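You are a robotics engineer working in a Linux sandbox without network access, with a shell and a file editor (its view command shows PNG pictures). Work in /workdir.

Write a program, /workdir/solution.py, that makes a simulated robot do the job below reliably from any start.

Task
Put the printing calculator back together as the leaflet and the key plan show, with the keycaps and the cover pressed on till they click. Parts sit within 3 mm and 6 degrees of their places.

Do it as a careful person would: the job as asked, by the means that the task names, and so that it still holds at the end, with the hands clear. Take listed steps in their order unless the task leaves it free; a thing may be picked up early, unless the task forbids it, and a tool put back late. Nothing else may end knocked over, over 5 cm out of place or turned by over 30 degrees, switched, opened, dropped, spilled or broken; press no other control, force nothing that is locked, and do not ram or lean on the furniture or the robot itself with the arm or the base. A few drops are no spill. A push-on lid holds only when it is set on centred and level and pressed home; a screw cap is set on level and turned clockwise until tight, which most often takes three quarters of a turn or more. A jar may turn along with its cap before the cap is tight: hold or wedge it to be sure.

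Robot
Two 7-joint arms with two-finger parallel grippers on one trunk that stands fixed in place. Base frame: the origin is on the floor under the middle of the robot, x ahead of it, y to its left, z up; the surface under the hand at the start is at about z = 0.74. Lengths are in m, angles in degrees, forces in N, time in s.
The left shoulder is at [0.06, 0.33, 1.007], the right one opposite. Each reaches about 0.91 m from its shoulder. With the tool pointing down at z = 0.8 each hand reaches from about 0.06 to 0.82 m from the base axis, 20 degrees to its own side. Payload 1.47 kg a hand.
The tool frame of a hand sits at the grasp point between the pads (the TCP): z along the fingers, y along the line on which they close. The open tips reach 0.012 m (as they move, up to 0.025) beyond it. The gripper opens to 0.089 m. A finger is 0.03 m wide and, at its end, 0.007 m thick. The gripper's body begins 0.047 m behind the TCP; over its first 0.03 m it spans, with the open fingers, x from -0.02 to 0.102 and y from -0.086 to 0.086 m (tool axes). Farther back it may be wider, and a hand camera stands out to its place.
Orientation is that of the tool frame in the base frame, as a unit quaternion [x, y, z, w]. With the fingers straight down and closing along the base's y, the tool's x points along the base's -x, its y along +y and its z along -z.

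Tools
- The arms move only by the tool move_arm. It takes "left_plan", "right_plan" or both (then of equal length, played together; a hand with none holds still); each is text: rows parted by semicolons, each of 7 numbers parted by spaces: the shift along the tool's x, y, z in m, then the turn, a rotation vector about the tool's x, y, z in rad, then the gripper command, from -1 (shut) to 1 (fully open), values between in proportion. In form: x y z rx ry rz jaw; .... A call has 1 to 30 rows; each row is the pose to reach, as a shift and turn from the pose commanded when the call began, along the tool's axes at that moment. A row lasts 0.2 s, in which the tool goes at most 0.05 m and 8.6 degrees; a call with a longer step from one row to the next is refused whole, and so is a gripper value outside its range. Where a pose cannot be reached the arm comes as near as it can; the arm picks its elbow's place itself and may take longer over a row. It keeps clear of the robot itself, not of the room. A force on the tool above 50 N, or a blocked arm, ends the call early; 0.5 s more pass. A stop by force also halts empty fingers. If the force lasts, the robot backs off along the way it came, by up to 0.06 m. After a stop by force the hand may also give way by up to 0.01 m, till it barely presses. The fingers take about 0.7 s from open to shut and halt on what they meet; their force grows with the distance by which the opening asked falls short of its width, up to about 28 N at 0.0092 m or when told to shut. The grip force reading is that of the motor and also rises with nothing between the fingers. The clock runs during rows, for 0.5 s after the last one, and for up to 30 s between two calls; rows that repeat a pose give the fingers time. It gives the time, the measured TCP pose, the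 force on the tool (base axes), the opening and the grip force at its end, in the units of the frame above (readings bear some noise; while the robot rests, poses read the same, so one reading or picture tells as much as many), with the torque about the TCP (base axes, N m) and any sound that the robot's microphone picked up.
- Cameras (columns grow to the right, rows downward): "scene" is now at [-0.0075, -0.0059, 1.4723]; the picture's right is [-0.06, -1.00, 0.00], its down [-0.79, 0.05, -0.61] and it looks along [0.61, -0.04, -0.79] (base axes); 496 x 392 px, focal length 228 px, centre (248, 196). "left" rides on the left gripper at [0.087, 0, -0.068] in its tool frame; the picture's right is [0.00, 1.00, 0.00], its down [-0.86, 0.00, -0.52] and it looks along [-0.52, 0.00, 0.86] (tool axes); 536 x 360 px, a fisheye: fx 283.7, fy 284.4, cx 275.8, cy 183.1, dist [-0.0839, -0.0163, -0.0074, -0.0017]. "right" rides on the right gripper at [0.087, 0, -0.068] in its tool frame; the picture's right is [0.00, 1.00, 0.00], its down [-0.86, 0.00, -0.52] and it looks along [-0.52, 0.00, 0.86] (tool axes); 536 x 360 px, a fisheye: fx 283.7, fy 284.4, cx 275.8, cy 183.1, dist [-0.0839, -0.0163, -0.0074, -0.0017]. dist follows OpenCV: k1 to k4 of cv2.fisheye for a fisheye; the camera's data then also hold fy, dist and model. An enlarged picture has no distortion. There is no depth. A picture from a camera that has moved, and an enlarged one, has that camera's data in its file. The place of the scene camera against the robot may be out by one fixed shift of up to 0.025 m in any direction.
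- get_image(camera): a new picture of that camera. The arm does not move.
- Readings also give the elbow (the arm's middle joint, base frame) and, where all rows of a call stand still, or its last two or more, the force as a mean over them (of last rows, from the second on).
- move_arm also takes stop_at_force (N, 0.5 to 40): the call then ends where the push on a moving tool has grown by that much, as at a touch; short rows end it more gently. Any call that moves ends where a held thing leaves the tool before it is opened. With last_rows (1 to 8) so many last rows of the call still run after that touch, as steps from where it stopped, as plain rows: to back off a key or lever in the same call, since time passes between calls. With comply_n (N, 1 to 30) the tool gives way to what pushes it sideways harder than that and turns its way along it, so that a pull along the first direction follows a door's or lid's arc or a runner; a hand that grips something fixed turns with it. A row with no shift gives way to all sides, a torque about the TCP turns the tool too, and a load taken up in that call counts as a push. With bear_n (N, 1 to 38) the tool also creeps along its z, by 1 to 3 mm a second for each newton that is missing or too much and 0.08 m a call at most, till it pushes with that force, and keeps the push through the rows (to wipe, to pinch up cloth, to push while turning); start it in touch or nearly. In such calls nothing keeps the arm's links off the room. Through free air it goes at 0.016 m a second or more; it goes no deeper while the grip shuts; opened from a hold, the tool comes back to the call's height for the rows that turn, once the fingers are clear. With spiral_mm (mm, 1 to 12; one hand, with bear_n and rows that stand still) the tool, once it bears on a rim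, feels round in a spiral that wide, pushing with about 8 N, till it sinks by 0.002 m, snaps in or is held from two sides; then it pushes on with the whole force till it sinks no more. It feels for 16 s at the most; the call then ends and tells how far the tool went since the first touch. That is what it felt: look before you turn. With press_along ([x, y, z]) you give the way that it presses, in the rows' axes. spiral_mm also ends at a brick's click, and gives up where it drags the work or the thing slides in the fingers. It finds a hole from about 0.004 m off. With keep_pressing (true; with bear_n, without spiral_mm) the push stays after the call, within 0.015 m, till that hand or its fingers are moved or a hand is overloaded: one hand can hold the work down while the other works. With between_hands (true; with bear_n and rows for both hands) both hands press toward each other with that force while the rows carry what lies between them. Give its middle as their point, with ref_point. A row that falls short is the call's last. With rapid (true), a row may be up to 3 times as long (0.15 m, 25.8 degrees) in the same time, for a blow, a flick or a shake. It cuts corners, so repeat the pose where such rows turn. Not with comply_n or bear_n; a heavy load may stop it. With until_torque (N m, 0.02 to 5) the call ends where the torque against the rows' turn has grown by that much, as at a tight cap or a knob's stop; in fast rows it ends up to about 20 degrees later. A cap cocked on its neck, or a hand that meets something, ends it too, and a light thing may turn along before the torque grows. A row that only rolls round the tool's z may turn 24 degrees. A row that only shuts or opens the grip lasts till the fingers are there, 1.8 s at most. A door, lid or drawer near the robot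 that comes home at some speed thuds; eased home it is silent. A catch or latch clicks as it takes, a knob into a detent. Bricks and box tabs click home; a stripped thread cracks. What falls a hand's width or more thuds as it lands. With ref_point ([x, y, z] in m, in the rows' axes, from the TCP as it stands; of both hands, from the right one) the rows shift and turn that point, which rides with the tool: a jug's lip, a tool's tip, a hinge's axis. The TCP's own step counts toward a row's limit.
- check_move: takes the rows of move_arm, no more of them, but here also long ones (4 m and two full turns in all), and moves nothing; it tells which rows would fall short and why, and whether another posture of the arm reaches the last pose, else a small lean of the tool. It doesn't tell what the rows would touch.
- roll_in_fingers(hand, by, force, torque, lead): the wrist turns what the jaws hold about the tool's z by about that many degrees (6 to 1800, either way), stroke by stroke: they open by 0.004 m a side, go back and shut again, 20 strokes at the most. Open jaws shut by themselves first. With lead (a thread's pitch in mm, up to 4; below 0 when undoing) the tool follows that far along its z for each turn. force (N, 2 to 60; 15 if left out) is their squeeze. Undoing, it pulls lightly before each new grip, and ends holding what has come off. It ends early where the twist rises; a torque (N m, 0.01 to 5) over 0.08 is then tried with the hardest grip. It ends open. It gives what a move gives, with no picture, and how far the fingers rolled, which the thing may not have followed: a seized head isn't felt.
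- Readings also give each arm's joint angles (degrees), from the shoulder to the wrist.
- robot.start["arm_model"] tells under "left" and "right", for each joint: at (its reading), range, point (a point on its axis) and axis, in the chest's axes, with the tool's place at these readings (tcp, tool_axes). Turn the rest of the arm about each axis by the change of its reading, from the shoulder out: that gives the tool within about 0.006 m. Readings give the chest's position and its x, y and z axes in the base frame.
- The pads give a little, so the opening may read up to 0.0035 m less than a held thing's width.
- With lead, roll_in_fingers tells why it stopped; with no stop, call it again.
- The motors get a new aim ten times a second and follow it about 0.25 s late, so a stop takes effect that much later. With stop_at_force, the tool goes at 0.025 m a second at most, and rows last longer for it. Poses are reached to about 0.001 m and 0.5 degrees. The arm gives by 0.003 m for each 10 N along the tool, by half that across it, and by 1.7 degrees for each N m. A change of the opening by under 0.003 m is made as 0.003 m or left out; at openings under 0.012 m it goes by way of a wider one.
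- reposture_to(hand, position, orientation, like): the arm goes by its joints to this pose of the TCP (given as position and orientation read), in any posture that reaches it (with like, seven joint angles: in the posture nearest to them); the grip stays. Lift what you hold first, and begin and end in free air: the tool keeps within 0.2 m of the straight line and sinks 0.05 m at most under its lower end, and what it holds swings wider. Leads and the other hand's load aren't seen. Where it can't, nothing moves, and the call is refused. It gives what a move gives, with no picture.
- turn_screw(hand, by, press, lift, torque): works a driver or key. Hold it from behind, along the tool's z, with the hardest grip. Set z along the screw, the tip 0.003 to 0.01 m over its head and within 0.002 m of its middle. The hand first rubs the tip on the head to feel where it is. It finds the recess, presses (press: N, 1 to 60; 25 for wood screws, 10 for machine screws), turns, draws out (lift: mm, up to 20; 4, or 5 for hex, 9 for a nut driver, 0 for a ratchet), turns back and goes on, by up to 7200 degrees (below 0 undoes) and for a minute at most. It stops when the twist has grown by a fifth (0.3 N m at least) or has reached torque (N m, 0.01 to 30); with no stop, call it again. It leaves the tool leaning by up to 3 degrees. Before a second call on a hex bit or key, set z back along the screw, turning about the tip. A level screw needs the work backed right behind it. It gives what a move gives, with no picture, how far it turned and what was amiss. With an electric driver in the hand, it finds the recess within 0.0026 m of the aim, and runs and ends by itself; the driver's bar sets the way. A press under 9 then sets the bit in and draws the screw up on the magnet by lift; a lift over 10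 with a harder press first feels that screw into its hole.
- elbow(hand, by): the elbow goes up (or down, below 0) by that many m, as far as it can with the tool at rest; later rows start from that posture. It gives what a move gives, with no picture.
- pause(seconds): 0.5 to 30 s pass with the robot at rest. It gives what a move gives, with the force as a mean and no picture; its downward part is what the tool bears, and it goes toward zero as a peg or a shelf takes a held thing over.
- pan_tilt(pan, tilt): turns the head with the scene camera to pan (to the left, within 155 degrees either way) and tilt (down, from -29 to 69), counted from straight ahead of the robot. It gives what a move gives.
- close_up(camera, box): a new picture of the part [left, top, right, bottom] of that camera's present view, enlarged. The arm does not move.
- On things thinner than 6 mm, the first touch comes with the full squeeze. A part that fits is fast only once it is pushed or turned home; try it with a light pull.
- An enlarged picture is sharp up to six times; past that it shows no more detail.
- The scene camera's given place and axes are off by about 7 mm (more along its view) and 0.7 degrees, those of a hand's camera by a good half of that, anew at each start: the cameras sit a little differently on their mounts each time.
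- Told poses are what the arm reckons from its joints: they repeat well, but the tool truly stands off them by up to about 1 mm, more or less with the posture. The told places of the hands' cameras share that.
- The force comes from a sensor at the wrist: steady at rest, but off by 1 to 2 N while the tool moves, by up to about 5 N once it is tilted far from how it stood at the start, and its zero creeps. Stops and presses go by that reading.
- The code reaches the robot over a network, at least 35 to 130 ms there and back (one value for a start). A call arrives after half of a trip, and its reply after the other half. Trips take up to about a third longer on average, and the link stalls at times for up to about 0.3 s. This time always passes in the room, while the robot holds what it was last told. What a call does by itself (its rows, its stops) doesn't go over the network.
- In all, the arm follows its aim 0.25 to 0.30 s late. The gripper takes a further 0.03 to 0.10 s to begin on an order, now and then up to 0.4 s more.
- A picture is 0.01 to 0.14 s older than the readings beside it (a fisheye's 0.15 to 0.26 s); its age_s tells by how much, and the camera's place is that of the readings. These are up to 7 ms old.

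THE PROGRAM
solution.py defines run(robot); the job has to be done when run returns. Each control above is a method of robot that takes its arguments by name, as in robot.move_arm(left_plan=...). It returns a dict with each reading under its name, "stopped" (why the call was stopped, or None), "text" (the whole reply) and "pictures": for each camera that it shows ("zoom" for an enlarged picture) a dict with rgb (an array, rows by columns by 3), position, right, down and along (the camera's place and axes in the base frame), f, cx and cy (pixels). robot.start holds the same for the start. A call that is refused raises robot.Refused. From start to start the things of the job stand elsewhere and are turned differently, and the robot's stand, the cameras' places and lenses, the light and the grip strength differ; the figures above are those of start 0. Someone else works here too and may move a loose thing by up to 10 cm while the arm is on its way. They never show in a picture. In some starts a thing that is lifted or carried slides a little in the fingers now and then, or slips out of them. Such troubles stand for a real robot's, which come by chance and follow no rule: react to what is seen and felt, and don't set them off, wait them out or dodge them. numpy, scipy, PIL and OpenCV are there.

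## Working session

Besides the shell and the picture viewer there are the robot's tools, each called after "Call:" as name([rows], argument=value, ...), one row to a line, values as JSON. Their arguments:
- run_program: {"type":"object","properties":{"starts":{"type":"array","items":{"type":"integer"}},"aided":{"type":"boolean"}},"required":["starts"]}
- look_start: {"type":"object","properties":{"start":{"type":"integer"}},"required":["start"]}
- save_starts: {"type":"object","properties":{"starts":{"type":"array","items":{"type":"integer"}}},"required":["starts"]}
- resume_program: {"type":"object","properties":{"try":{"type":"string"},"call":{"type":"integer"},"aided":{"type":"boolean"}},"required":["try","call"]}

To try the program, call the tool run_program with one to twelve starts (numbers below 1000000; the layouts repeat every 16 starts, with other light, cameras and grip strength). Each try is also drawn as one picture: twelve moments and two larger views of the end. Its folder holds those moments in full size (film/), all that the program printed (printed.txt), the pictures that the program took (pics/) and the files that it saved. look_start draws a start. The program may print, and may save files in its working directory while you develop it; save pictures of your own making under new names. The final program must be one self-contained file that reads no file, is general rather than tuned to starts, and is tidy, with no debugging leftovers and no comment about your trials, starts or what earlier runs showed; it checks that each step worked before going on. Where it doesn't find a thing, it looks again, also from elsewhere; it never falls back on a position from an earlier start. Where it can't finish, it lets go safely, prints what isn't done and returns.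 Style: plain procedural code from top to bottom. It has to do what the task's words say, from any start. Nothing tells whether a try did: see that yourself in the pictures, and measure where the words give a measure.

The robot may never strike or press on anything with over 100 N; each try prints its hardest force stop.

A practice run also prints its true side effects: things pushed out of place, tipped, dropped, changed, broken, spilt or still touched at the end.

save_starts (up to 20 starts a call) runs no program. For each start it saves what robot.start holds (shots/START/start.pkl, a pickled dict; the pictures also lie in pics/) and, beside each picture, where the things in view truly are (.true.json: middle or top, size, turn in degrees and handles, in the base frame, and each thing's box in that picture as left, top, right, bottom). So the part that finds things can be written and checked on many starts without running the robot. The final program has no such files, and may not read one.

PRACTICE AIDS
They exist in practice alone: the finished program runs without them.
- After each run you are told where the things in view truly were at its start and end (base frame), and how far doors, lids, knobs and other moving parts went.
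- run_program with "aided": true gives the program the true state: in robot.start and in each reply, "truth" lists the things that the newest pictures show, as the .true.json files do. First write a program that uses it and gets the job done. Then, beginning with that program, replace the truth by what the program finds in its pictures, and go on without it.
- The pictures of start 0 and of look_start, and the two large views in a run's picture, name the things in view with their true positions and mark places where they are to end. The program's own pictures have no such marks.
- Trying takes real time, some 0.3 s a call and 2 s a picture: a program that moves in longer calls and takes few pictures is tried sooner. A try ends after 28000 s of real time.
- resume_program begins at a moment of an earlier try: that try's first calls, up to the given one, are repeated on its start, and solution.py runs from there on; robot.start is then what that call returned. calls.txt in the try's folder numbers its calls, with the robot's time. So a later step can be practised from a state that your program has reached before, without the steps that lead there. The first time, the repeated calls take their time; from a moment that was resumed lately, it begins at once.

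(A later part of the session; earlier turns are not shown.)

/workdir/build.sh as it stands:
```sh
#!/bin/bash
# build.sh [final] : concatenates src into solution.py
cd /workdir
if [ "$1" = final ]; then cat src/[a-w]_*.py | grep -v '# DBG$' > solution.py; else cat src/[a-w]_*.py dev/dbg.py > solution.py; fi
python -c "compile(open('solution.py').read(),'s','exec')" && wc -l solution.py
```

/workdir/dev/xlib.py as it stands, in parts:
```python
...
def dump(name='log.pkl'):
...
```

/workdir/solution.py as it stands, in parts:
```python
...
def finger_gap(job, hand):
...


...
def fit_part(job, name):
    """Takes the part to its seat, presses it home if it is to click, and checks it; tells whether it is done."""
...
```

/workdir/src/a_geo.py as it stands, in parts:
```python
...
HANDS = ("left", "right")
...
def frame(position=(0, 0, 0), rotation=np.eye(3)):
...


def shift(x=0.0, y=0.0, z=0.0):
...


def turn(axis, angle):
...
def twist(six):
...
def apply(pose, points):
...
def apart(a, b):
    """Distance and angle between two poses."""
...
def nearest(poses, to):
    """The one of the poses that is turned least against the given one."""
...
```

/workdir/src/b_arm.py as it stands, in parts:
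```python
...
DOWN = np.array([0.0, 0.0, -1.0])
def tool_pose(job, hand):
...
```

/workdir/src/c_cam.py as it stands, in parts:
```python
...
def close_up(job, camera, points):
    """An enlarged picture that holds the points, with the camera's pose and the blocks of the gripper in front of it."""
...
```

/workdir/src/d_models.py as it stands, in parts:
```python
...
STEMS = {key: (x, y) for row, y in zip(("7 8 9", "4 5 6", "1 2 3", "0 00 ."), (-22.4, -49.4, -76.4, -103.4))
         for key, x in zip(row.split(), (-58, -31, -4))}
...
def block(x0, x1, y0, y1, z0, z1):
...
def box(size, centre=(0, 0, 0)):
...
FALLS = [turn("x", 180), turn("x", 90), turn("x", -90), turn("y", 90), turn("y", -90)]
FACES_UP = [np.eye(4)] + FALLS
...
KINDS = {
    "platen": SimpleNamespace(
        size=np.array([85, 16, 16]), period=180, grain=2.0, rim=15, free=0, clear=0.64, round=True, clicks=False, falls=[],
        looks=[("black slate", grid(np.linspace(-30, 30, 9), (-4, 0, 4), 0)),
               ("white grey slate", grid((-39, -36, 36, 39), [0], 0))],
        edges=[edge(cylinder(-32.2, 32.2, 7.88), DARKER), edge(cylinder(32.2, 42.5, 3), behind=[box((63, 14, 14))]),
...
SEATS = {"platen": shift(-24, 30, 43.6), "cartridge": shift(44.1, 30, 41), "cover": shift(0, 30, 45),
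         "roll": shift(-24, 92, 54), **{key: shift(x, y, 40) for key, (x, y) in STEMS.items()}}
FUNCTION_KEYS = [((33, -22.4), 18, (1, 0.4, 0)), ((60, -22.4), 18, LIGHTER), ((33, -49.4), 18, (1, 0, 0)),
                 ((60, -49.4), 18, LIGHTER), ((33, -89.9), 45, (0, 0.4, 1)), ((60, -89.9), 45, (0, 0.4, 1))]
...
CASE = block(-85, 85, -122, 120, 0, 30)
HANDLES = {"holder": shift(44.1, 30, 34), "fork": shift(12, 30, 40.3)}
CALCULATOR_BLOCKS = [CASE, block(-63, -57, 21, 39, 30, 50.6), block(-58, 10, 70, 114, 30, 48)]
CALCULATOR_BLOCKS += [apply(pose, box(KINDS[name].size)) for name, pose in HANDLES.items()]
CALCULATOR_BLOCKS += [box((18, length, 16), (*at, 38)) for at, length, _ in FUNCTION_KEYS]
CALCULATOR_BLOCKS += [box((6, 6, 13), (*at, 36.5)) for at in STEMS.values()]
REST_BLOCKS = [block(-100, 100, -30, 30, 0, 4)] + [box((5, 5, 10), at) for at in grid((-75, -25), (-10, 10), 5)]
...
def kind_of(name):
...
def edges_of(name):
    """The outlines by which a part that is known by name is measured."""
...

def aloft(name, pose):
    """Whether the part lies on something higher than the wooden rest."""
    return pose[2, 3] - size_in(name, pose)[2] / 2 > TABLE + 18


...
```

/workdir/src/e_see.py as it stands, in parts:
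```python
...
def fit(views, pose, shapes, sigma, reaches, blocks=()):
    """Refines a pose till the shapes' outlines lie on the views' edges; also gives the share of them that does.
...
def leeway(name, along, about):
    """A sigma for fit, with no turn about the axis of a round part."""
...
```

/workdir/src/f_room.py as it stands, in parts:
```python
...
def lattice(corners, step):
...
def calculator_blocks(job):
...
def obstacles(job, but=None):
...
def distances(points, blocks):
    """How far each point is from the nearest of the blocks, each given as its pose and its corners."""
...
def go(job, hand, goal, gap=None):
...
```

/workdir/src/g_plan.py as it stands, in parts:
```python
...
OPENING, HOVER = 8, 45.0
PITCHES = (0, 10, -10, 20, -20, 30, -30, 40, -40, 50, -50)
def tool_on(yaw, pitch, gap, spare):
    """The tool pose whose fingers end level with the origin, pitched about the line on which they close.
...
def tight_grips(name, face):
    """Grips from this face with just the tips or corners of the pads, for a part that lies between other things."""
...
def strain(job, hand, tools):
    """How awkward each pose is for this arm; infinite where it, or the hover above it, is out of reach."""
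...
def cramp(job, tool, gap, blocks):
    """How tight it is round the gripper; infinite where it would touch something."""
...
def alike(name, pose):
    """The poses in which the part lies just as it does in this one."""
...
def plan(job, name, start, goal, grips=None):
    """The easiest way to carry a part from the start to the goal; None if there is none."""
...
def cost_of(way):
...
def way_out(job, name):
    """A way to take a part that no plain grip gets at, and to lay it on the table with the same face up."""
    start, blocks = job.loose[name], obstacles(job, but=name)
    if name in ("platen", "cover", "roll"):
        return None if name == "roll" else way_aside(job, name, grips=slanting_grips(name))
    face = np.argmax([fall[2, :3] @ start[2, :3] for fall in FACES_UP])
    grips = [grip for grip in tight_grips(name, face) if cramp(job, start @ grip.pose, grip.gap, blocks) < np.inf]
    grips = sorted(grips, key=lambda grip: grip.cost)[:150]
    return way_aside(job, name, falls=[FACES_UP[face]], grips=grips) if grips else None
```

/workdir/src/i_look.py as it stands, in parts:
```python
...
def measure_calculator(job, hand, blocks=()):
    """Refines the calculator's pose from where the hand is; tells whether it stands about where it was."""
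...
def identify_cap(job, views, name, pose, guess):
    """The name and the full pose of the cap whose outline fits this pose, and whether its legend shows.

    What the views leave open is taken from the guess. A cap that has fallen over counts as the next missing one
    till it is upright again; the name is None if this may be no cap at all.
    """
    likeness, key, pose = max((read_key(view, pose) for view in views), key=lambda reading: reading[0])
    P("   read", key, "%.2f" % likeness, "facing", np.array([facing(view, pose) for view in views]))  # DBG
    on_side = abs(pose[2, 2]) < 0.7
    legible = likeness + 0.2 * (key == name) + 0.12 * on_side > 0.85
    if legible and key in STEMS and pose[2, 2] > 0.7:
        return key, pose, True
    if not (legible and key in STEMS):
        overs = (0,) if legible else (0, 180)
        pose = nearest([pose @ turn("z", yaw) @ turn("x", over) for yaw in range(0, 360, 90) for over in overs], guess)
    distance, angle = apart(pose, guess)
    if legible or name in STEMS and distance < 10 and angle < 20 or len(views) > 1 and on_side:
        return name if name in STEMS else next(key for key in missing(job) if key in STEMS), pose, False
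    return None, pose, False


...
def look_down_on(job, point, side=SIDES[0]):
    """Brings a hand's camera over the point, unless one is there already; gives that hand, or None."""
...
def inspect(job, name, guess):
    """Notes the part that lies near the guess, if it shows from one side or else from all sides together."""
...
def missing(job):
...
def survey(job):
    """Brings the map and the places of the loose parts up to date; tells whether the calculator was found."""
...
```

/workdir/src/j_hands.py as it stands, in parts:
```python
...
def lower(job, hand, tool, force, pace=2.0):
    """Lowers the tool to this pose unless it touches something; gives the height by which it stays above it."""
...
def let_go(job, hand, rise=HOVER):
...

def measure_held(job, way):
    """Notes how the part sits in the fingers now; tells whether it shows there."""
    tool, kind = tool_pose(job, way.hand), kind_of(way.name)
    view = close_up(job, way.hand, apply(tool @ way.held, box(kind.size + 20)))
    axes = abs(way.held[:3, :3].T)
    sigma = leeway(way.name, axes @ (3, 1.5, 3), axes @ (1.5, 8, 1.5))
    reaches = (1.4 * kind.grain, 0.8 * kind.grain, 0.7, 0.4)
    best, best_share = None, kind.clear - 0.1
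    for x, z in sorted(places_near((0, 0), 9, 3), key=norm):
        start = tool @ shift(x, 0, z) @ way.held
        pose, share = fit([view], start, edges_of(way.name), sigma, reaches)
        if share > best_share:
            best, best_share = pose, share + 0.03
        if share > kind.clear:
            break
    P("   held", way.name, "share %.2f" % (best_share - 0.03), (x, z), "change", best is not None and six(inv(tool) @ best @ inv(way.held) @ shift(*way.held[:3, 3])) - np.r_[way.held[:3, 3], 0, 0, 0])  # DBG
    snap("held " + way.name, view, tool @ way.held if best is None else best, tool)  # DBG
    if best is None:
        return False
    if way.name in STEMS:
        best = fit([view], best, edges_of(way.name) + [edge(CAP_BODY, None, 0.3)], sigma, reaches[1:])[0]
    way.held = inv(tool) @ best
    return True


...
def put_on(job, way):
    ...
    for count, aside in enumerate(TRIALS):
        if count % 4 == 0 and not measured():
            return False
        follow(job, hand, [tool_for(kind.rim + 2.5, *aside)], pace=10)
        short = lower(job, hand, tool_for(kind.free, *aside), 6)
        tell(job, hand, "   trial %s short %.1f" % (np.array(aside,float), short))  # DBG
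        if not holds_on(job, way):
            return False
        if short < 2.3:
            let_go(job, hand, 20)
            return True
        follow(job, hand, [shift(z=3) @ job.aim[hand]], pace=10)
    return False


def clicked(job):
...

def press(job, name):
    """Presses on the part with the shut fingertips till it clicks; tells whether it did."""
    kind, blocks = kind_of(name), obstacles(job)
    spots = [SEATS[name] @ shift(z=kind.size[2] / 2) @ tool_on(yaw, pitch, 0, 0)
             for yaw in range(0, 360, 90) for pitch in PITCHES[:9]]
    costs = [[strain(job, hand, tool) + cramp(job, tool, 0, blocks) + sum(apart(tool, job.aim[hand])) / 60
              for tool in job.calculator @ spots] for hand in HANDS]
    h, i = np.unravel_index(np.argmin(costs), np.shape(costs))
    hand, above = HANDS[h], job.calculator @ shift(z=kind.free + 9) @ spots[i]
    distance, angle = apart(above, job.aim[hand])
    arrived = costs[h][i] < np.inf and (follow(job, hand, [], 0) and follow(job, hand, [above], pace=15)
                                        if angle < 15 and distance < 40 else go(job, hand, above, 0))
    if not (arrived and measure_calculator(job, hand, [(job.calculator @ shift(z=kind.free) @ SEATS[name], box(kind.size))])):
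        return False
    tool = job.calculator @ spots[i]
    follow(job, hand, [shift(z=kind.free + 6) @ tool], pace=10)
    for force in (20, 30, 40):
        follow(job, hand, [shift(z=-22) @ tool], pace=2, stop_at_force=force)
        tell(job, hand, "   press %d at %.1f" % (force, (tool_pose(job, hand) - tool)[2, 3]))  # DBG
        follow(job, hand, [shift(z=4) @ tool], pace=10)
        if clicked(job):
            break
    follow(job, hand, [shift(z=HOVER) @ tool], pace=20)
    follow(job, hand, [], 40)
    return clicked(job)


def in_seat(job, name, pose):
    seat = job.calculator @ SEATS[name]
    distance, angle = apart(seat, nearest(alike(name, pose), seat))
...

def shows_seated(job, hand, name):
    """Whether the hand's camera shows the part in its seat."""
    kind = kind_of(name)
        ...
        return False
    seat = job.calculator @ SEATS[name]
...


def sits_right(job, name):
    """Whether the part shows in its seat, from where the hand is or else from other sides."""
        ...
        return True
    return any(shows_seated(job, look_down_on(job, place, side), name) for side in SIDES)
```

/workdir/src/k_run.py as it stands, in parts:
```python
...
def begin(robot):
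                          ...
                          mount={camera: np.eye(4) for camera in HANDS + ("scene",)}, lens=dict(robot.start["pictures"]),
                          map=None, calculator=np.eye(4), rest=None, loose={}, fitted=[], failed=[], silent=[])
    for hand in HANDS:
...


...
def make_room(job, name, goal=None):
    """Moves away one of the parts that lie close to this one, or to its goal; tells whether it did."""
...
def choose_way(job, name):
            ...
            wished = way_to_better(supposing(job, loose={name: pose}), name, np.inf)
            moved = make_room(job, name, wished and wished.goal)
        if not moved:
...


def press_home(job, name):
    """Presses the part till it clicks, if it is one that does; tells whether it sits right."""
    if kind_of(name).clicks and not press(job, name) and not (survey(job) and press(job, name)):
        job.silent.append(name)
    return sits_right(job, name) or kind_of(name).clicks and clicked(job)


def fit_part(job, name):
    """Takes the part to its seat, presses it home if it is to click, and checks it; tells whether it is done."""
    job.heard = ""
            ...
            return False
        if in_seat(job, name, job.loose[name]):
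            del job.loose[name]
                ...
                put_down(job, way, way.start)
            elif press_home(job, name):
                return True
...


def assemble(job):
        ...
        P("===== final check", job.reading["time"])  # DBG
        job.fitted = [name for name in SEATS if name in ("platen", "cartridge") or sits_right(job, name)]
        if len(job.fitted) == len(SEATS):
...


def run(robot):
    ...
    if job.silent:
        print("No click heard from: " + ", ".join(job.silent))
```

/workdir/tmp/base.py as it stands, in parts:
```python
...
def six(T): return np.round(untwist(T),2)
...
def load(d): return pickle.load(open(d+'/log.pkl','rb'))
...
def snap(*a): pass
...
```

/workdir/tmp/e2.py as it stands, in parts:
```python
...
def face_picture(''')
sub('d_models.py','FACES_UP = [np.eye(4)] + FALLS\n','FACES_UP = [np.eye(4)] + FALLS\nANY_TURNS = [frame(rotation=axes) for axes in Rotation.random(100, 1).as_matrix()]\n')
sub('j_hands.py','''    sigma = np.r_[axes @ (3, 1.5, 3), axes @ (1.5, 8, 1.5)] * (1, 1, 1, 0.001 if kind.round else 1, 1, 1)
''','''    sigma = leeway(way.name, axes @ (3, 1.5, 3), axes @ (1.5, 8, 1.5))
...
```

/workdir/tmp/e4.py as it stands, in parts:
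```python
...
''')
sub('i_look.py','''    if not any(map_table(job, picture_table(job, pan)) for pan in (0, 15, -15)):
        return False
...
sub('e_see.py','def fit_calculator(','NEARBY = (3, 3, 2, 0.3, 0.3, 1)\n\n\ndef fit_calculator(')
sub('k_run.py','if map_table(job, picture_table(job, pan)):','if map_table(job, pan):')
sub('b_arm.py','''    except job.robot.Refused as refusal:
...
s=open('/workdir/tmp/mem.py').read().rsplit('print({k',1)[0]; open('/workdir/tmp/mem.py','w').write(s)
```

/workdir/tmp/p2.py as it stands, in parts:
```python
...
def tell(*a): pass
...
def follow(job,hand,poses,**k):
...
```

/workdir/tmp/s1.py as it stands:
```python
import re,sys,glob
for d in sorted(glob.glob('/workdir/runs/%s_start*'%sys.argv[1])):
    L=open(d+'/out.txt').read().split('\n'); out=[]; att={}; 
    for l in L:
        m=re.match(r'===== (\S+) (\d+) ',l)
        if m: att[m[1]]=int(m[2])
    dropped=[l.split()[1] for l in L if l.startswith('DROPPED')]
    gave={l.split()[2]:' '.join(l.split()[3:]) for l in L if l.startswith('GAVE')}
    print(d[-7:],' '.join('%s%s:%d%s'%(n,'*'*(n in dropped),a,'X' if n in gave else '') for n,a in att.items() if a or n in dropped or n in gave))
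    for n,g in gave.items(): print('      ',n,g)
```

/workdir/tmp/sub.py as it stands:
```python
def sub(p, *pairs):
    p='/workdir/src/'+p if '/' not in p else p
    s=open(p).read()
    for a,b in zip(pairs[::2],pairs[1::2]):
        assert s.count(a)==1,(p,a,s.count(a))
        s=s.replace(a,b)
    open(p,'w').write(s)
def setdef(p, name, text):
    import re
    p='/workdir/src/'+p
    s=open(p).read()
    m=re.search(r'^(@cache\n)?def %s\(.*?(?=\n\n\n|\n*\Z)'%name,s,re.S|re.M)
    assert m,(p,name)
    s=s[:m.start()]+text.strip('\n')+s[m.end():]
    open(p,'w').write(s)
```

```bash
cd /workdir && python - <<'E'
import sys; sys.path.insert(0,'tmp')
from sub import *
sub('d_models.py','''CALCULATOR_BLOCKS = [CASE, block(-63, -57, 21, 39, 30, 50.6), block(-58, 10, 70, 114, 30, 48)]
CALCULATOR_BLOCKS += [apply(pose, box(KINDS[name].size)) for name, pose in HANDLES.items()]
CALCULATOR_BLOCKS += [box((18, length, 16), (*at, 38)) for at, length, _ in FUNCTION_KEYS]
''','''KEY_BLOCKS = [box((18, length, 16), (*at, 38)) for at, length, _ in FUNCTION_KEYS]
CALCULATOR_BLOCKS = [CASE, block(-63, -57, 21, 39, 30, 50.6), block(-58, 10, 70, 114, 30, 48)] + KEY_BLOCKS
CALCULATOR_BLOCKS += [apply(pose, box(KINDS[name].size)) for name, pose in HANDLES.items()]
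''','''def aloft(name, pose):''','''def face_up(pose):
    return np.argmax([fall[2, :3] @ pose[2, :3] for fall in FACES_UP])


def aloft(name, pose):''')
sub('g_plan.py','''    face = np.argmax([fall[2, :3] @ start[2, :3] for fall in FACES_UP])
''','''    face = face_up(start)
''')
open('src/g_plan.py','a').write('''def fingertips_on(job, places, blocks):
    """The hand, and the tool's pose on a place, by which the shut fingertips best bear on these; None if they can't."""
    options = list(product(HANDS, [tool_on(yaw, pitch, 0, 0) for yaw in range(0, 360, 90) for pitch in PITCHES[:9]]))
    costs = [sum(strain(job, hand, place @ tips) + cramp(job, place @ tips, 0, blocks) for place in places)
             + sum(apart(places[0] @ tips, job.aim[hand])) / 60 for hand, tips in options]
    return options[np.argmin(costs)] if min(costs) < np.inf else None


def way_to_slide(job, name):
    """The best way to slide a part, with the fingertips on its top, to where it is easier to grip; None if there is none."""
    kind, start, blocks = kind_of(name), job.loose[name], obstacles(job, but=name)
    grips = tight_grips(name, face_up(start)) if kind.falls is FALLS else None
    core = apply(start, lattice(box(kind.size - 4), 4))
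    height = (kind.size / 2 / (abs(start[2, :3]) + 1e-9)).min()
    top = frame(start[:3, 3], job.calculator[:3, :3]) @ shift(z=height)
    if distances(core + 5 * DOWN, [(job.calculator, corners) for corners in KEY_BLOCKS]).min() == 0:
        return None

    def overlap(move):
        return np.count_nonzero(distances(core + move, blocks) == 0)

    def over_case(move):
        return (abs(apply(inv(job.calculator), start[:3, 3] + move)[:2]) < CASE.max(0)[:2] - 10).all()

    best, best_cost = None, cost_of(plan(job, name, start, start, grips)) - 1
    for length, bearing in product((8, 16, 26, 40), range(0, 360, 45)):
        move = (top @ turn("z", bearing))[:3, 0] * length
        if over_case(move) == over_case(0) and all(overlap(move * part) <= overlap(0) for part in np.linspace(0.1, 1, 10)):
            goal = shift(*move) @ start
            cost = length / 15 + cost_of(plan(job, name, goal, goal, grips))
            touch = cost < best_cost and fingertips_on(job, [shift(*move * part) @ top for part in (0, 0.5, 1)], blocks)
            if touch:
                best, best_cost = SimpleNamespace(hand=touch[0], tool=top @ touch[1], move=move), cost
    return best


''')
sub('i_look.py','''    return name if name in STEMS else next(key for key in missing(job) if key in STEMS), pose, False''',
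 '''    return name if name in STEMS else next(key for key in missing(job) if key in STEMS), pose, likeness > 0.85''')
sub('j_hands.py','''def measure_held(job, way):''','''def nudge(job, name):
    """Slides a part to where it is easier to grip, if that can be done; tells whether it shows again afterwards."""
    way = way_to_slide(job, name)
    P("   nudge", name, way and (way.hand, way.move, six(inv(job.calculator) @ way.tool)))  # DBG
    if not (way and go(job, way.hand, shift(z=HOVER) @ way.tool, 0)):
        return False
    hand = way.hand
    follow(job, hand, [shift(z=12) @ way.tool], pace=15)
    touched = lower(job, hand, shift(z=-5) @ way.tool, 3) > 1.5
    tell(job, hand, "   touched %s at %.1f" % (touched, (tool_pose(job, hand) - way.tool)[2, 3]))  # DBG
    if touched:
        follow(job, hand, [shift(*way.move) @ job.aim[hand]], pace=2.5, bear_n=4, press_along=(DOWN @ way.tool[:3, :3]).tolist())
        tell(job, hand, "   slid")  # DBG
        job.aim[hand] = tool_pose(job, hand)
    follow(job, hand, [shift(z=HOVER) @ job.aim[hand]], pace=15)
    inspect(job, name, shift(*way.move * touched) @ job.loose.pop(name))
    return name in job.loose


def measure_held(job, way):''',
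'''        if short < 2.3:
            let_go(job, hand, 20)
''','''        if short < 2.3:
            before = way.held
            if way.name in STEMS and not (measure_held(job, way) and apart(before, way.held)[1] < 5):
                return False
            let_go(job, hand, 20)
''')
setdef('j_hands.py','press','''
def press(job, name):
    """Presses on the part with the shut fingertips till it clicks; tells whether it did."""
    kind = kind_of(name)
    top = SEATS[name] @ shift(z=kind.size[2] / 2)
    touch = fingertips_on(job, [job.calculator @ top], obstacles(job))
    if not touch:
        return False
    hand, tips = touch
    above = job.calculator @ shift(z=kind.free + 9) @ top @ tips
    distance, angle = apart(above, job.aim[hand])
    if angle < 15 and distance < 40:
        arrived = follow(job, hand, [], 0) and follow(job, hand, [above], pace=15)
    else:
        arrived = go(job, hand, above, 0)
    if not (arrived and measure_calculator(job, hand, [(job.calculator @ shift(z=kind.free) @ SEATS[name], box(kind.size))])):
        return False
    tool = job.calculator @ top @ tips
    follow(job, hand, [shift(z=kind.free + 6) @ tool], pace=10)
    for force in (20, 30, 40):
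        follow(job, hand, [shift(z=-22) @ tool], pace=2, stop_at_force=force)
        tell(job, hand, "   press %d at %.1f" % (force, (tool_pose(job, hand) - tool)[2, 3]))  # DBG
        follow(job, hand, [shift(z=4) @ tool], pace=10)
        if clicked(job):
            break
    follow(job, hand, [shift(z=HOVER) @ tool], pace=20)
    follow(job, hand, [], 40)
    return clicked(job)
''')
setdef('j_hands.py','in_seat','''
def in_seat(job, name, pose, pressed):
    """Whether the part is in its seat in this pose; till it has been pressed, it may stand higher and less straight."""
    seat, slack = job.calculator @ SEATS[name], kind_of(name).free * (not pressed)
    seat[2, 3] += np.clip(pose[2, 3] - seat[2, 3], 0, slack)
    distance, angle = apart(seat, nearest(alike(name, pose), seat))
    return distance < 2.7 and angle < 5.5 + slack / 2
''')
setdef('j_hands.py','shows_seated','''
def shows_seated(job, hand, name, pressed):
    """Whether the hand's camera shows the part in its seat."""
    kind = kind_of(name)
    if not (hand and measure_calculator(job, hand, [(job.calculator @ SEATS[name], box(kind.size))])):
        return False
    seat, sigma = job.calculator @ SEATS[name], leeway(name, (1, 1, 2), 2)
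    view = close_up(job, hand, apply(seat, box(kind.size + 16)))
    for height in [0] if pressed else np.arange(0, kind.free + 1, 3):
        pose, share = fit([view], shift(z=height) @ seat, edges_of(name), sigma, (2.5, 1.5, 0.8, 0.5), calculator_blocks(job))
        P("   seated", name, "share %.2f" % share, six(inv(seat) @ pose), pressed, height)  # DBG
        if not height: snap("seated " + name, view, pose, seat)  # DBG
        if share > 0.55 and in_seat(job, name, pose, pressed):
            return True
    return False
''')
sub('j_hands.py','def sits_right(job, name):','def sits_right(job, name, pressed):','shows_seated(job, hand, name):\n        return True','shows_seated(job, hand, name, pressed):\n        return True',
 'look_down_on(job, place, side), name) for','look_down_on(job, place, side), name, pressed) for')
setdef('k_run.py','press_home','''
def press_home(job, name):
    """Presses a part in its seat till it clicks, if it is one that does; tells whether it is home."""
    job.silent.discard(name)
    if not kind_of(name).clicks or press(job, name) or survey(job) and press(job, name):
        return True
    job.silent.add(name)
    return sits_right(job, name, pressed=True)
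''')
sub('k_run.py','silent=[]','silent=set()','if in_seat(job, name, job.loose[name]):','if in_seat(job, name, job.loose[name], pressed=False):',
 'elif press_home(job, name):','elif sits_right(job, name, pressed=False) and press_home(job, name):',
 'or sits_right(job, name)]','or sits_right(job, name, pressed=True)]','", ".join(job.silent)','", ".join(sorted(job.silent))',
 'moved = make_room(job, name, wished and wished.goal)','moved = make_room(job, name, wished and wished.goal) or nudge(job, name)')
E
tail -c 300 src/g_plan.py | cat -A | tail -5; grep -n -B4 "def fingertips_on" src/g_plan.py; ./build.sh
cat > tmp/k2.py <<'E'
exec(open('/workdir/tmp/base.py').read())
def P(*a): pass
def loadjob(d):
    j=pickle.load(open(d+'/job.pkl','rb')); j.map.to_boards=j.map.to_boards.astype(np.float32); j.map.to_edge=j.map.to_edge.astype(np.float32); return j
cases=[]
for d in glob.glob('runs/0*_start*/stuck.pkl'):
    with open(d,'rb') as f:
        while True:
            try: s=pickle.load(f)
            except EOFError: break
            j=loadjob(os.path.dirname(d)); j.loose=s['loose']; j.fitted=s['fitted']; j.calculator=s['calculator']; j.failed=[]; cases.append((j,s['name']))
j=loadjob('runs/025_start78'); j.loose['platen']=twist(np.array([639.07,-39.22,777.97,-0.33,0.32,93.32])); cases.append((j,'platen'))
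for j,n in cases:
    t=time.time(); w=way_to_slide(j,n)
    print(n,six(inv(j.calculator)@j.loose[n]),'out',cost_of(way_out(j,n)),w and (w.hand,j.calculator[:3,:3].T@w.move,six(inv(j.calculator)@w.tool),(inv(j.calculator)@w.tool)[:3,2]),'%.0f s'%(time.time()-t),flush=True)
E
timeout 560 python tmp/k2.py
```

```text
            if touch:$
                best, best_cost = SimpleNamespace(hand=touch[0], tool=top @ touch[1], move=move), cost$
    return best$
$
$
175-    grips = sorted(grips, key=lambda grip: grip.cost)[:150]
176-    return way_aside(job, name, falls=[FACES_UP[face]], grips=grips) if grips else None
177-
178-
179:def fingertips_on(job, places, blocks):
1890 solution.py
9 [ 10.1  -14.55  40.24  89.06   9.36  -8.21] out inf ('right', array([ -0., -16.,  -0.]), array([ 10.1 , -14.55,  73.41, 127.28, 127.28,  -0.  ]), array([-0., -0., -1.])) 6 s
00 [ -19.72  -94.55   41.9  -104.43   61.82   92.74] out inf None 2 s
. [-150.95  -87.97    7.9     0.21   -0.16  119.77] out 0.0901032428489052 None 2 s
9 [ -5.25  -7.7   38.99   8.35 125.71 120.33] out inf ('right', array([ 8., -0.,  0.]), array([  -5.25,  -16.86,   73.93,  122.05, -122.05,   10.68]), array([-0.  , -0.17, -0.98])) 6 s
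platen [ -22.83   53.85   37.97    0.62    0.03 -172.51] out inf ('right', array([40., -0.,  0.]), array([-22.83,  53.85,  69.96,  -0.  , 180.  ,   0.  ]), array([ 0.,  0., -1.])) 21 s
```

```bash
cd /workdir && python - <<'E'
import sys; sys.path.insert(0,'tmp')
from sub import *
sub('g_plan.py','product((8, 16, 26, 40), range','product((8, 13, 19, 28, 40), range','CASE.max(0)[:2] - 10','CASE.max(0)[:2] - 5')
E
cat > dev/x23.py <<'E'


# test of the nudge: parts are let fall on purpose into narrow places on the calculator
_put_on = put_on
DROP = {'platen': (-23, 55, 62), '7': (11, -10, 62), '8': (-17.5, -9, 60), '9': (-17, -88, 60), '4': (10, -62, 60)}
def put_on(job, way):
    if way.name in DROP:
        x, y, z = DROP.pop(way.name)
        seat = inv(job.calculator) @ way.goal; seat[:3, 3] = x, y, z
        tool = job.calculator @ seat @ inv(way.held)
        go(job, way.hand, shift(z=30) @ tool); lower(job, way.hand, shift(z=-20) @ tool, 4, pace=5)
        follow(job, way.hand, [], finger_gap(job, way.hand) + 5); job.robot.pause(seconds=1)
        follow(job, way.hand, [shift(z=40) @ job.aim[way.hand]], pace=15); follow(job, way.hand, [], 0)
        P('DROPPED', way.name)
        return False
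    return _put_on(job, way)
LOST = []
ATTEMPTS = 4
def missing(job):
    return [name for name in SEATS if name not in job.fitted and name not in job.loose and name not in LOST]
def assemble(job):
    for name in list(SEATS)[:9]:
        if fit_part(job, name): job.fitted.append(name)
        else:
            P('GAVE UP', name, name in job.loose and (six(inv(job.calculator) @ job.loose[name]), job.loose[name][2, :3]))
            if name in job.loose:
                with open('stuck.pkl', 'ab') as f: _pk.dump(dict(name=name, loose=dict(job.loose), fitted=list(job.fitted), calculator=job.calculator), f)
            LOST.append(name)
E
./build.sh && cat dev/x23.py >> solution.py
```

```text
1890 solution.py
```

Call:
run_program(starts=[14,10,15,13])

```text
start 14: the program ran to its end; ended at 2199 s after 1346 calls; force stops 0; side effects: none; picture: runs/026_start14/film.png
truly, at the start (base frame, m): printing calculator middle [0.581, -0.058, 0.765], turned -94.0 degrees; platen roller middle [0.58, -0.289, 0.752], turned -154.0 degrees; ink cartridge middle [0.435, -0.205, 0.751], turned 2.0 degrees; tally roll middle [0.712, -0.214, 0.764], turned 13.0 degrees; number keycap middle [0.461, 0.312, 0.747], turned -147.0 degrees; number keycap middle [0.682, 0.343, 0.747], turned -103.0 degrees; number keycap middle [0.478, 0.086, 0.747], turned 37.0 degrees; number keycap middle [0.701, 0.218, 0.747], turned -169.0 degrees; number keycap middle [0.596, 0.067, 0.747], turned 24.0 degrees; number keycap middle [0.464, 0.161, 0.747], turned 168.0 degrees; number keycap middle [0.642, 0.197, 0.747], turned 12.0 degrees; number keycap middle [0.565, 0.281, 0.747], turned -33.0 degrees; number keycap middle [0.612, 0.246, 0.747], turned -145.0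 degrees; number keycap middle [0.597, 0.131, 0.747], turned 175.0 degrees; number keycap middle [0.518, 0.262, 0.747], turned 75.0 degrees; number keycap middle [0.522, 0.131, 0.747], turned -160.0 degrees
truly, at the end (base frame, m): printing calculator middle [0.581, -0.058, 0.765], turned -94.0 degrees; platen roller middle [0.631, -0.031, 0.778], turned -94.0 degrees; ink cartridge middle [0.609, -0.104, 0.781], turned 86.0 degrees; tally roll middle [0.675, -0.04, 0.794], turned 86.0 degrees; number keycap middle [0.535, -0.024, 0.78], turned -94.0 degrees; number keycap middle [0.682, 0.343, 0.747], turned -103.0 degrees; number keycap middle [0.478, 0.086, 0.747], turned 37.0 degrees; number keycap middle [0.562, -0.026, 0.78], turned -94.0 degrees; number keycap middle [0.596, 0.067, 0.747], turned 24.0 degrees; number keycap middle [0.564, 0.001, 0.78], turned -95.0 degrees; number keycap middle [0.642, 0.197, 0.747], turned 12.0 degrees; number keycap middle [0.537, 0.003, 0.78], turned -95.0 degrees; number keycap middle [0.56, -0.053, 0.78], turned -94.0 degrees; number keycap middle [0.597, 0.131, 0.747], turned 175.0 degrees; number keycap middle [0.518, 0.262, 0.747], turned 75.0 degrees; number keycap middle [0.522, 0.131, 0.747], turned -160.0 degrees
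Not fitted: platen, 6, 1, 2, 3, 0, 00, .

start 10: the program ran to its end; ended at 5441 s after 2916 calls; force stops 0; side effects: none; picture: runs/026_start10/film.png
truly, at the start (base frame, m): printing calculator middle [0.53, -0.151, 0.765], turned 89.0 degrees; platen roller middle [0.343, -0.376, 0.748], turned -32.0 degrees; ink cartridge middle [0.522, -0.513, 0.751], turned 124.0 degrees; tally roll middle [0.447, -0.455, 0.767], turned -103.0 degrees; number keycap middle [0.507, 0.164, 0.747], turned -165.0 degrees; number keycap middle [0.495, 0.102, 0.747], turned -91.0 degrees; number keycap middle [0.651, 0.001, 0.747], turned -94.0 degrees; number keycap middle [0.532, 0.009, 0.747], turned 157.0 degrees; number keycap middle [0.423, -0.023, 0.747], turned -164.0 degrees; number keycap middle [0.547, 0.071, 0.747], turned -25.0 degrees; number keycap middle [0.68, 0.097, 0.747], turned 26.0 degrees; number keycap middle [0.346, -0.155, 0.747], turned -125.0 degrees; number keycap middle [0.414, 0.021, 0.747], turned 162.0 degrees; number keycap middle [0.46, 0.273, 0.747], turned -129.0 degrees; number keycap middle [0.442, 0.202, 0.747], turned -173.0 degrees; number keycap middle [0.652, 0.168, 0.747], turned 170.0 degrees
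truly, at the end (base frame, m): printing calculator middle [0.53, -0.151, 0.765], turned 89.0 degrees; platen roller middle [0.499, -0.174, 0.784], turned 89.0 degrees; ink cartridge middle [0.5, -0.107, 0.781], turned -90.0 degrees; tally roll middle [0.436, -0.174, 0.794], turned -91.0 degrees; number keycap middle [0.578, -0.183, 0.78], turned 89.0 degrees; number keycap middle [0.495, 0.102, 0.747], turned -91.0 degrees; number keycap middle [0.651, 0.001, 0.747], turned -94.0 degrees; number keycap middle [0.536, -0.173, 0.779], turned 90.0 degrees; number keycap middle [0.423, -0.023, 0.747], turned -164.0 degrees; number keycap middle [0.541, -0.136, 0.777], turned 89.0 degrees; number keycap middle [0.68, 0.097, 0.747], turned 26.0 degrees; number keycap middle [0.577, -0.21, 0.78], turned 90.0 degrees; number keycap middle [0.551, -0.155, 0.78], turned 88.0 degrees; number keycap middle [0.46, 0.273, 0.747], turned -129.0 degrees; number keycap middle [0.442, 0.202, 0.747], turned -173.0 degrees; number keycap middle [0.652, 0.168, 0.747], turned 170.0 degrees
Not fitted: 7, 8, 6, 1, 2, 3, 0, 00, .

start 15: the program ran to its end; ended at 1623 s after 993 calls; force stops 0; side effects: none; picture: runs/026_start15/film.png
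truly, at the start (base frame, m): printing calculator middle [0.54, 0.064, 0.765], turned -176.0 degrees; platen roller middle [0.72, -0.096, 0.748], turned -156.0 degrees; ink cartridge middle [0.43, -0.149, 0.751], turned -91.0 degrees; tally roll middle [0.457, -0.247, 0.764], turned 102.0 degrees; number keycap middle [0.695, 0.003, 0.747], turned -65.0 degrees; number keycap middle [0.413, 0.185, 0.747], turned 150.0 degrees; number keycap middle [0.733, 0.232, 0.747], turned -129.0 degrees; number keycap middle [0.658, 0.354, 0.747], turned 160.0 degrees; number keycap middle [0.74, 0.302, 0.747], turned 170.0 degrees; number keycap middle [0.498, 0.333, 0.747], turned 156.0 degrees; number keycap middle [0.678, 0.206, 0.747], turned 128.0 degrees; number keycap middle [0.457, 0.271, 0.747], turned 106.0 degrees; number keycap middle [0.408, 0.0, 0.747], turned -107.0 degrees; number keycap middle [0.5, 0.261, 0.747], turned -89.0 degrees; number keycap middle [0.747, 0.138, 0.747], turned 134.0 degrees; number keycap middle [0.645, 0.277, 0.747], turned 26.0 degrees
truly, at the end (base frame, m): printing calculator middle [0.54, 0.064, 0.765], turned -176.0 degrees; platen roller middle [0.567, 0.021, 0.778], turned -176.0 degrees; ink cartridge middle [0.498, 0.029, 0.781], turned -176.0 degrees; tally roll middle [0.572, -0.027, 0.794], turned -175.0 degrees; number keycap middle [0.568, 0.114, 0.78], turned -175.0 degrees; number keycap middle [0.413, 0.185, 0.747], turned 150.0 degrees; number keycap middle [0.733, 0.232, 0.747], turned -129.0 degrees; number keycap middle [0.57, 0.087, 0.78], turned -175.0 degrees; number keycap middle [0.597, 0.089, 0.78], turned -175.0 degrees; number keycap middle [0.678, 0.206, 0.747], turned 128.0 degrees; number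 keycap middle [0.595, 0.116, 0.78], turned -176.0 degrees; number keycap middle [0.543, 0.085, 0.78], turned -175.0 degrees; number keycap middle [0.5, 0.261, 0.747], turned -89.0 degrees; number keycap middle [0.747, 0.138, 0.747], turned 134.0 degrees; number keycap middle [0.645, 0.277, 0.747], turned 26.0 degrees; printer cover middle [0.543, 0.033, 0.785], turned -176.0 degrees
Not fitted: platen, 6, 1, 2, 3, 0, 00, .

start 13: the program ran to its end; ended at 2046 s after 1312 calls; force stops 0; side effects: none; picture: runs/026_start13/film.png
truly, at the start (base frame, m): printing calculator middle [0.455, -0.059, 0.765], turned 70.0 degrees; platen roller middle [0.35, -0.253, 0.748], turned 10.0 degrees; ink cartridge middle [0.679, -0.246, 0.751], turned -86.0 degrees; tally roll middle [0.428, -0.529, 0.764], turned 160.0 degrees; number keycap middle [0.381, 0.198, 0.747], turned -160.0 degrees; number keycap middle [0.427, 0.15, 0.747], turned -47.0 degrees; number keycap middle [0.558, 0.087, 0.747], turned 179.0 degrees; number keycap middle [0.334, 0.228, 0.747], turned 0.0 degrees; number keycap middle [0.461, 0.198, 0.747], turned -120.0 degrees; number keycap middle [0.663, -0.027, 0.747], turned -14.0 degrees; number keycap middle [0.326, 0.147, 0.747], turned -90.0 degrees; number keycap middle [0.502, 0.185, 0.747], turned -136.0 degrees; number keycap middle [0.626, 0.233, 0.747], turned -141.0 degrees; number keycap middle [0.459, 0.111, 0.747], turned 106.0 degrees; number keycap middle [0.561, 0.155, 0.747], turned 79.0 degrees; number keycap middle [0.55, 0.222, 0.747], turned -67.0 degrees
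truly, at the end (base frame, m): printing calculator middle [0.455, -0.059, 0.765], turned 70.0 degrees; platen roller middle [0.419, -0.071, 0.784], turned 70.0 degrees; ink cartridge middle [0.441, -0.008, 0.781], turned -109.0 degrees; tally roll middle [0.358, -0.05, 0.794], turned -110.0 degrees; number keycap middle [0.49, -0.105, 0.78], turned 69.0 degrees; number keycap middle [0.427, 0.15, 0.747], turned -47.0 degrees; number keycap middle [0.558, 0.087, 0.747], turned 179.0 degrees; number keycap middle [0.464, -0.096, 0.78], turned 70.0 degrees; number keycap middle [0.461, 0.198, 0.747], turned -120.0 degrees; number keycap middle [0.466, -0.048, 0.777], turned 73.0 degrees; number keycap middle [0.326, 0.147, 0.747], turned -90.0 degrees; number keycap middle [0.481, -0.13, 0.78], turned 71.0 degrees; number keycap middle [0.474, -0.07, 0.78], turned 71.0 degrees; number keycap middle [0.459, 0.111, 0.747], turned 106.0 degrees; number keycap middle [0.561, 0.155, 0.747], turned 79.0 degrees; number keycap middle [0.55, 0.222, 0.747], turned -67.0 degrees
Not fitted: 7, 6, 1, 2, 3, 0, 00, .
```

```bash
cd /workdir && python tmp/s1.py 026; for s in 14 15; do echo "## $s"; sed -n '/DROPPED platen/,/===== cartridge 0/p' runs/026_start$s/out.txt | grep -E "=====|nudge|touched|slid|located|direct|plan|GAVE|on calc" | cut -c1-180 | head -30; done
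```

```text
start10 platen*:1 7*:1X 8*:1X 9*:1 4*:1
       7 False
       8 False
start13 platen*:1 7*:1X 8*:1 9*:1 4*:1
       7 False
start14 platen*:3X 7*:1 8*:1 9*:1 4*:1
       platen False
start15 platen*:3X cartridge:1 7*:1 8*:1 9*:1 4*:1
       platen (array([-23.94, 51.3 , 37.62, 0.58, 0.16, 178.66]), array([0.01, 0. , 1. ]))
## 14
===== platen 1 221.3
   on calculator platen [(0.54, [-26.0, 62.0, 43.0]), (0.49, [55.0, 21.0, 43.0]), (0.49, [6.0, -41.0, 43.0]), (0.41, [45.0, -57.0, 43.0]), (0.39, [-38.0, -13.0, 43.0])]
   located platen 4 share 0.57 [639.7  -38.57 779.17   1.27  -1.41  83.92] off [-5.79 -0.36 -3.83] up [0.03 0.   1.  ]
   located platen 4 share 0.38 [ 623.18 -113.72  770.37    0.11    0.09  -94.19] off [ 25.1    2.3  -12.63] up [-0.  0.  1.]
   located platen 4 share 0.25 [541.7  -42.27 780.88   0.96  -0.79  96.74] off [ 1.37 20.01 -2.12] up [0.02 0.   1.  ]
   located platen 4 share 0.33 [524.72 -97.11 783.76  -1.76   0.36 156.72] off [3.08 3.46 0.76] up [-0.02  0.    1.  ]
   on calculator platen [(0.7, [-24.0, 47.0, 43.0]), (0.6, [-41.0, -33.0, 43.0]), (0.58, [16.0, -55.0, 43.0]), (0.58, [-49.0, -98.0, 43.0]), (0.55, [51.0, 19.0, 43.0])]
   located platen 4 share 0.62 [639.35 -38.86 778.26   0.    -0.    84.98] off [ 9.74 -0.05 -4.74] up [0. 0. 1.]
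   direct inf aside inf tumbled False
   nudge platen ('right', array([ 2.82, 39.9 , -0.06]), array([-24.38,  56.36,  69.65,  -0.  , 180.  ,  -0.  ]))
   touched True at -0.1 r t 438.1 err [0. 0. 0.] 0.00 F [0.1, 0.6, 0.5] gap 0.0 STOP   q 
   slid r t 442.6 err [-0.32 -0.8  -0.14] 0.23 F [0.1, -1.6, 4.2] gap 0.0    q 
   located platen 4 share 0.38 [640.96  -8.47 767.31   6.09  -2.21 154.37] off [ -1.21  -9.51 -10.89] up [ 0.08 -0.01  1.  ]
===== platen 2 479.9
   on calculator platen [(0.56, [-26.0, 62.0, 43.0]), (0.51, [55.0, 19.0, 43.0]), (0.49, [8.0, -41.0, 43.0]), (0.42, [48.0, -57.0, 42.0]), (0.37, [-36.0, -13.0, 43.0])]
   located platen 4 share 0.55 [639.74 -39.5  779.01  -1.55   1.62  87.34] off [-6.55 -2.06 -3.99] up [-0.04 -0.    1.  ]
   located platen 4 share 0.36 [ 596.62 -115.19  782.97    1.46   -0.05  175.12] off [ 0.17 -0.37 -0.03] up [0.02 0.   1.  ]
   located platen 4 share 0.24 [541.69 -42.35 780.79   1.22  -1.03  97.21] off [ 0.85 20.51 -2.21] up [0.02 0.   1.  ]
   located platen 4 share 0.29 [514.76 -87.49 782.11   3.8   -0.58 167.17] off [-7.17 13.55 -0.89] up [ 0.05 -0.    1.  ]
   on calculator platen [(0.71, [-26.0, 53.0, 43.0]), (0.61, [-41.0, -33.0, 43.0]), (0.59, [-49.0, -98.0, 43.0]), (0.58, [16.0, -55.0, 43.0]), (0.54, [38.0, 13.0, 43.0])]
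   located platen 4 share 0.62 [639.57 -37.09 778.17  -0.15   0.15  86.26] off [ 4.03  0.29 -4.83] up [-0. -0.  1.]
   direct inf aside inf tumbled False
   nudge platen ('right', array([ 2.84, 39.9 , -0.05]), array([-26.19,  56.31,  69.54,  -0.  , 180.  ,   0.  ]))
   touched True at -0.2 r t 707.9 err [0. 0. 0.] 0.00 F [1.1, 0.9, 0.0] gap 0.0 STOP   q 
   slid r t 712.2 err [ 0.56 -0.2  -0.05] 0.40 F [0.2, -1.2, 4.1] gap 0.0    q 
   located platen 4 share 0.38 [641.74 -11.76 773.29 -16.19 -14.19 -90.82] off [ -0.67 -14.56  -4.82] up [ 0.33 -0.02  0.94]
===== platen 3 747.8
   on calculator platen [(0.57, [-26.0, 62.0, 43.0]), (0.51, [8.0, -41.0, 42.0]), (0.49, [57.0, 19.0, 42.0]), (0.42, [48.0, -57.0, 42.0]), (0.37, [-51.0, -41.0, 43.0])]
   located platen 4 share 0.51 [639.62 -38.33 779.24  -1.44   1.49  86.72] off [-6.77 -1.13 -3.76] up [-0.03 -0.    1.  ]
   located platen 4 share 0.25 [539.7  -42.35 782.13   0.16  -1.32  12.73] off [-1.23 20.3  -0.87] up [0.02 0.   1.  ]
## 15
===== platen 1 228.6
   located cover 1 share 0.99 [ 722.31 -293.25  756.04   -0.03    0.05  -99.02] off [0.11 0.11 0.34] up [-0. -0.  1.]
   on calculator platen [(0.65, [-51.0, -72.0, 43.0]), (0.64, [-24.0, 110.0, 43.0]), (0.55, [-45.0, -27.0, 43.0]), (0.49, [-24.0, 47.0, 43.0]), (0.45, [45.0, -55.0, 43.0])]
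   located platen 4 share 0.25 [ 585.47  156.43  768.5    -5.49   -1.8  -174.16] off [ -1.18  17.95 -14.5 ] up [0.06 0.02 1.  ]
   located platen 4 share 0.51 [571.99 -45.02 782.96   0.    -0.01   4.51] off [-1.57  0.61 -0.04] up [0. 0. 1.]
   located platen 4 share 0.22 [ 592.75   92.91  772.27    4.97    0.93 -152.8 ] off [  8.38   0.38 -10.73] up [-0.06  0.    1.  ]
   located platen 4 share 0.69 [569.91   9.03 777.85   0.04  -0.93   3.86] off [ 1.39 -8.61 -5.15] up [0.02 0.   1.  ]
   direct inf aside inf tumbled False
   nudge platen ('left', array([-0.61,  7.98, -0.01]), array([-24.37,  54.89,  70.04,   0.  , 180.  ,  -0.  ]))
   touched True at 0.1 l t 430.2 err [0. 0. 0.] 0.00 F [0.0, -0.3, 1.5] gap 0.0 STOP   q 
   slid l t 432.0 err [-0.79 -0.48 -0.09] 0.28 F [-1.4, -0.6, 4.4] gap 0.0    q 
   located platen 4 share 0.76 [569.03  12.71 777.62   0.03  -0.61   2.87] off [-0.27 -4.29 -0.22] up [0.01 0.   1.  ]
   direct inf aside inf tumbled False
   nudge platen None
===== platen 2 458.3
   located cover 1 share 1.00 [ 722.33 -293.07  755.94   -0.03    0.06  -99.02] off [ 0.01  0.19 -0.11] up [-0. -0.  1.]
   located platen 4 share 0.76 [569.18  12.72 777.61   0.02  -0.5    2.96] off [ 0.16  0.01 -0.  ] up [0.01 0.   1.  ]
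   direct inf aside inf tumbled False
   nudge platen None
===== platen 3 542.1
   located cover 1 share 1.00 [ 722.41 -293.35  755.52   -0.04    0.06  -99.01] off [ 0.09 -0.29 -0.42] up [-0. -0.  1.]
   located platen 4 share 0.78 [569.11  12.83 777.4    0.02  -0.38   3.05] off [-0.08  0.1  -0.21] up [0.01 0.   1.  ]
   direct inf aside inf tumbled False
   nudge platen None
GAVE UP platen (array([-23.94,  51.3 ,  37.62,   0.58,   0.16, 178.66]), array([0.01, 0.  , 1.  ]))
===== cartridge 0 624.1
```

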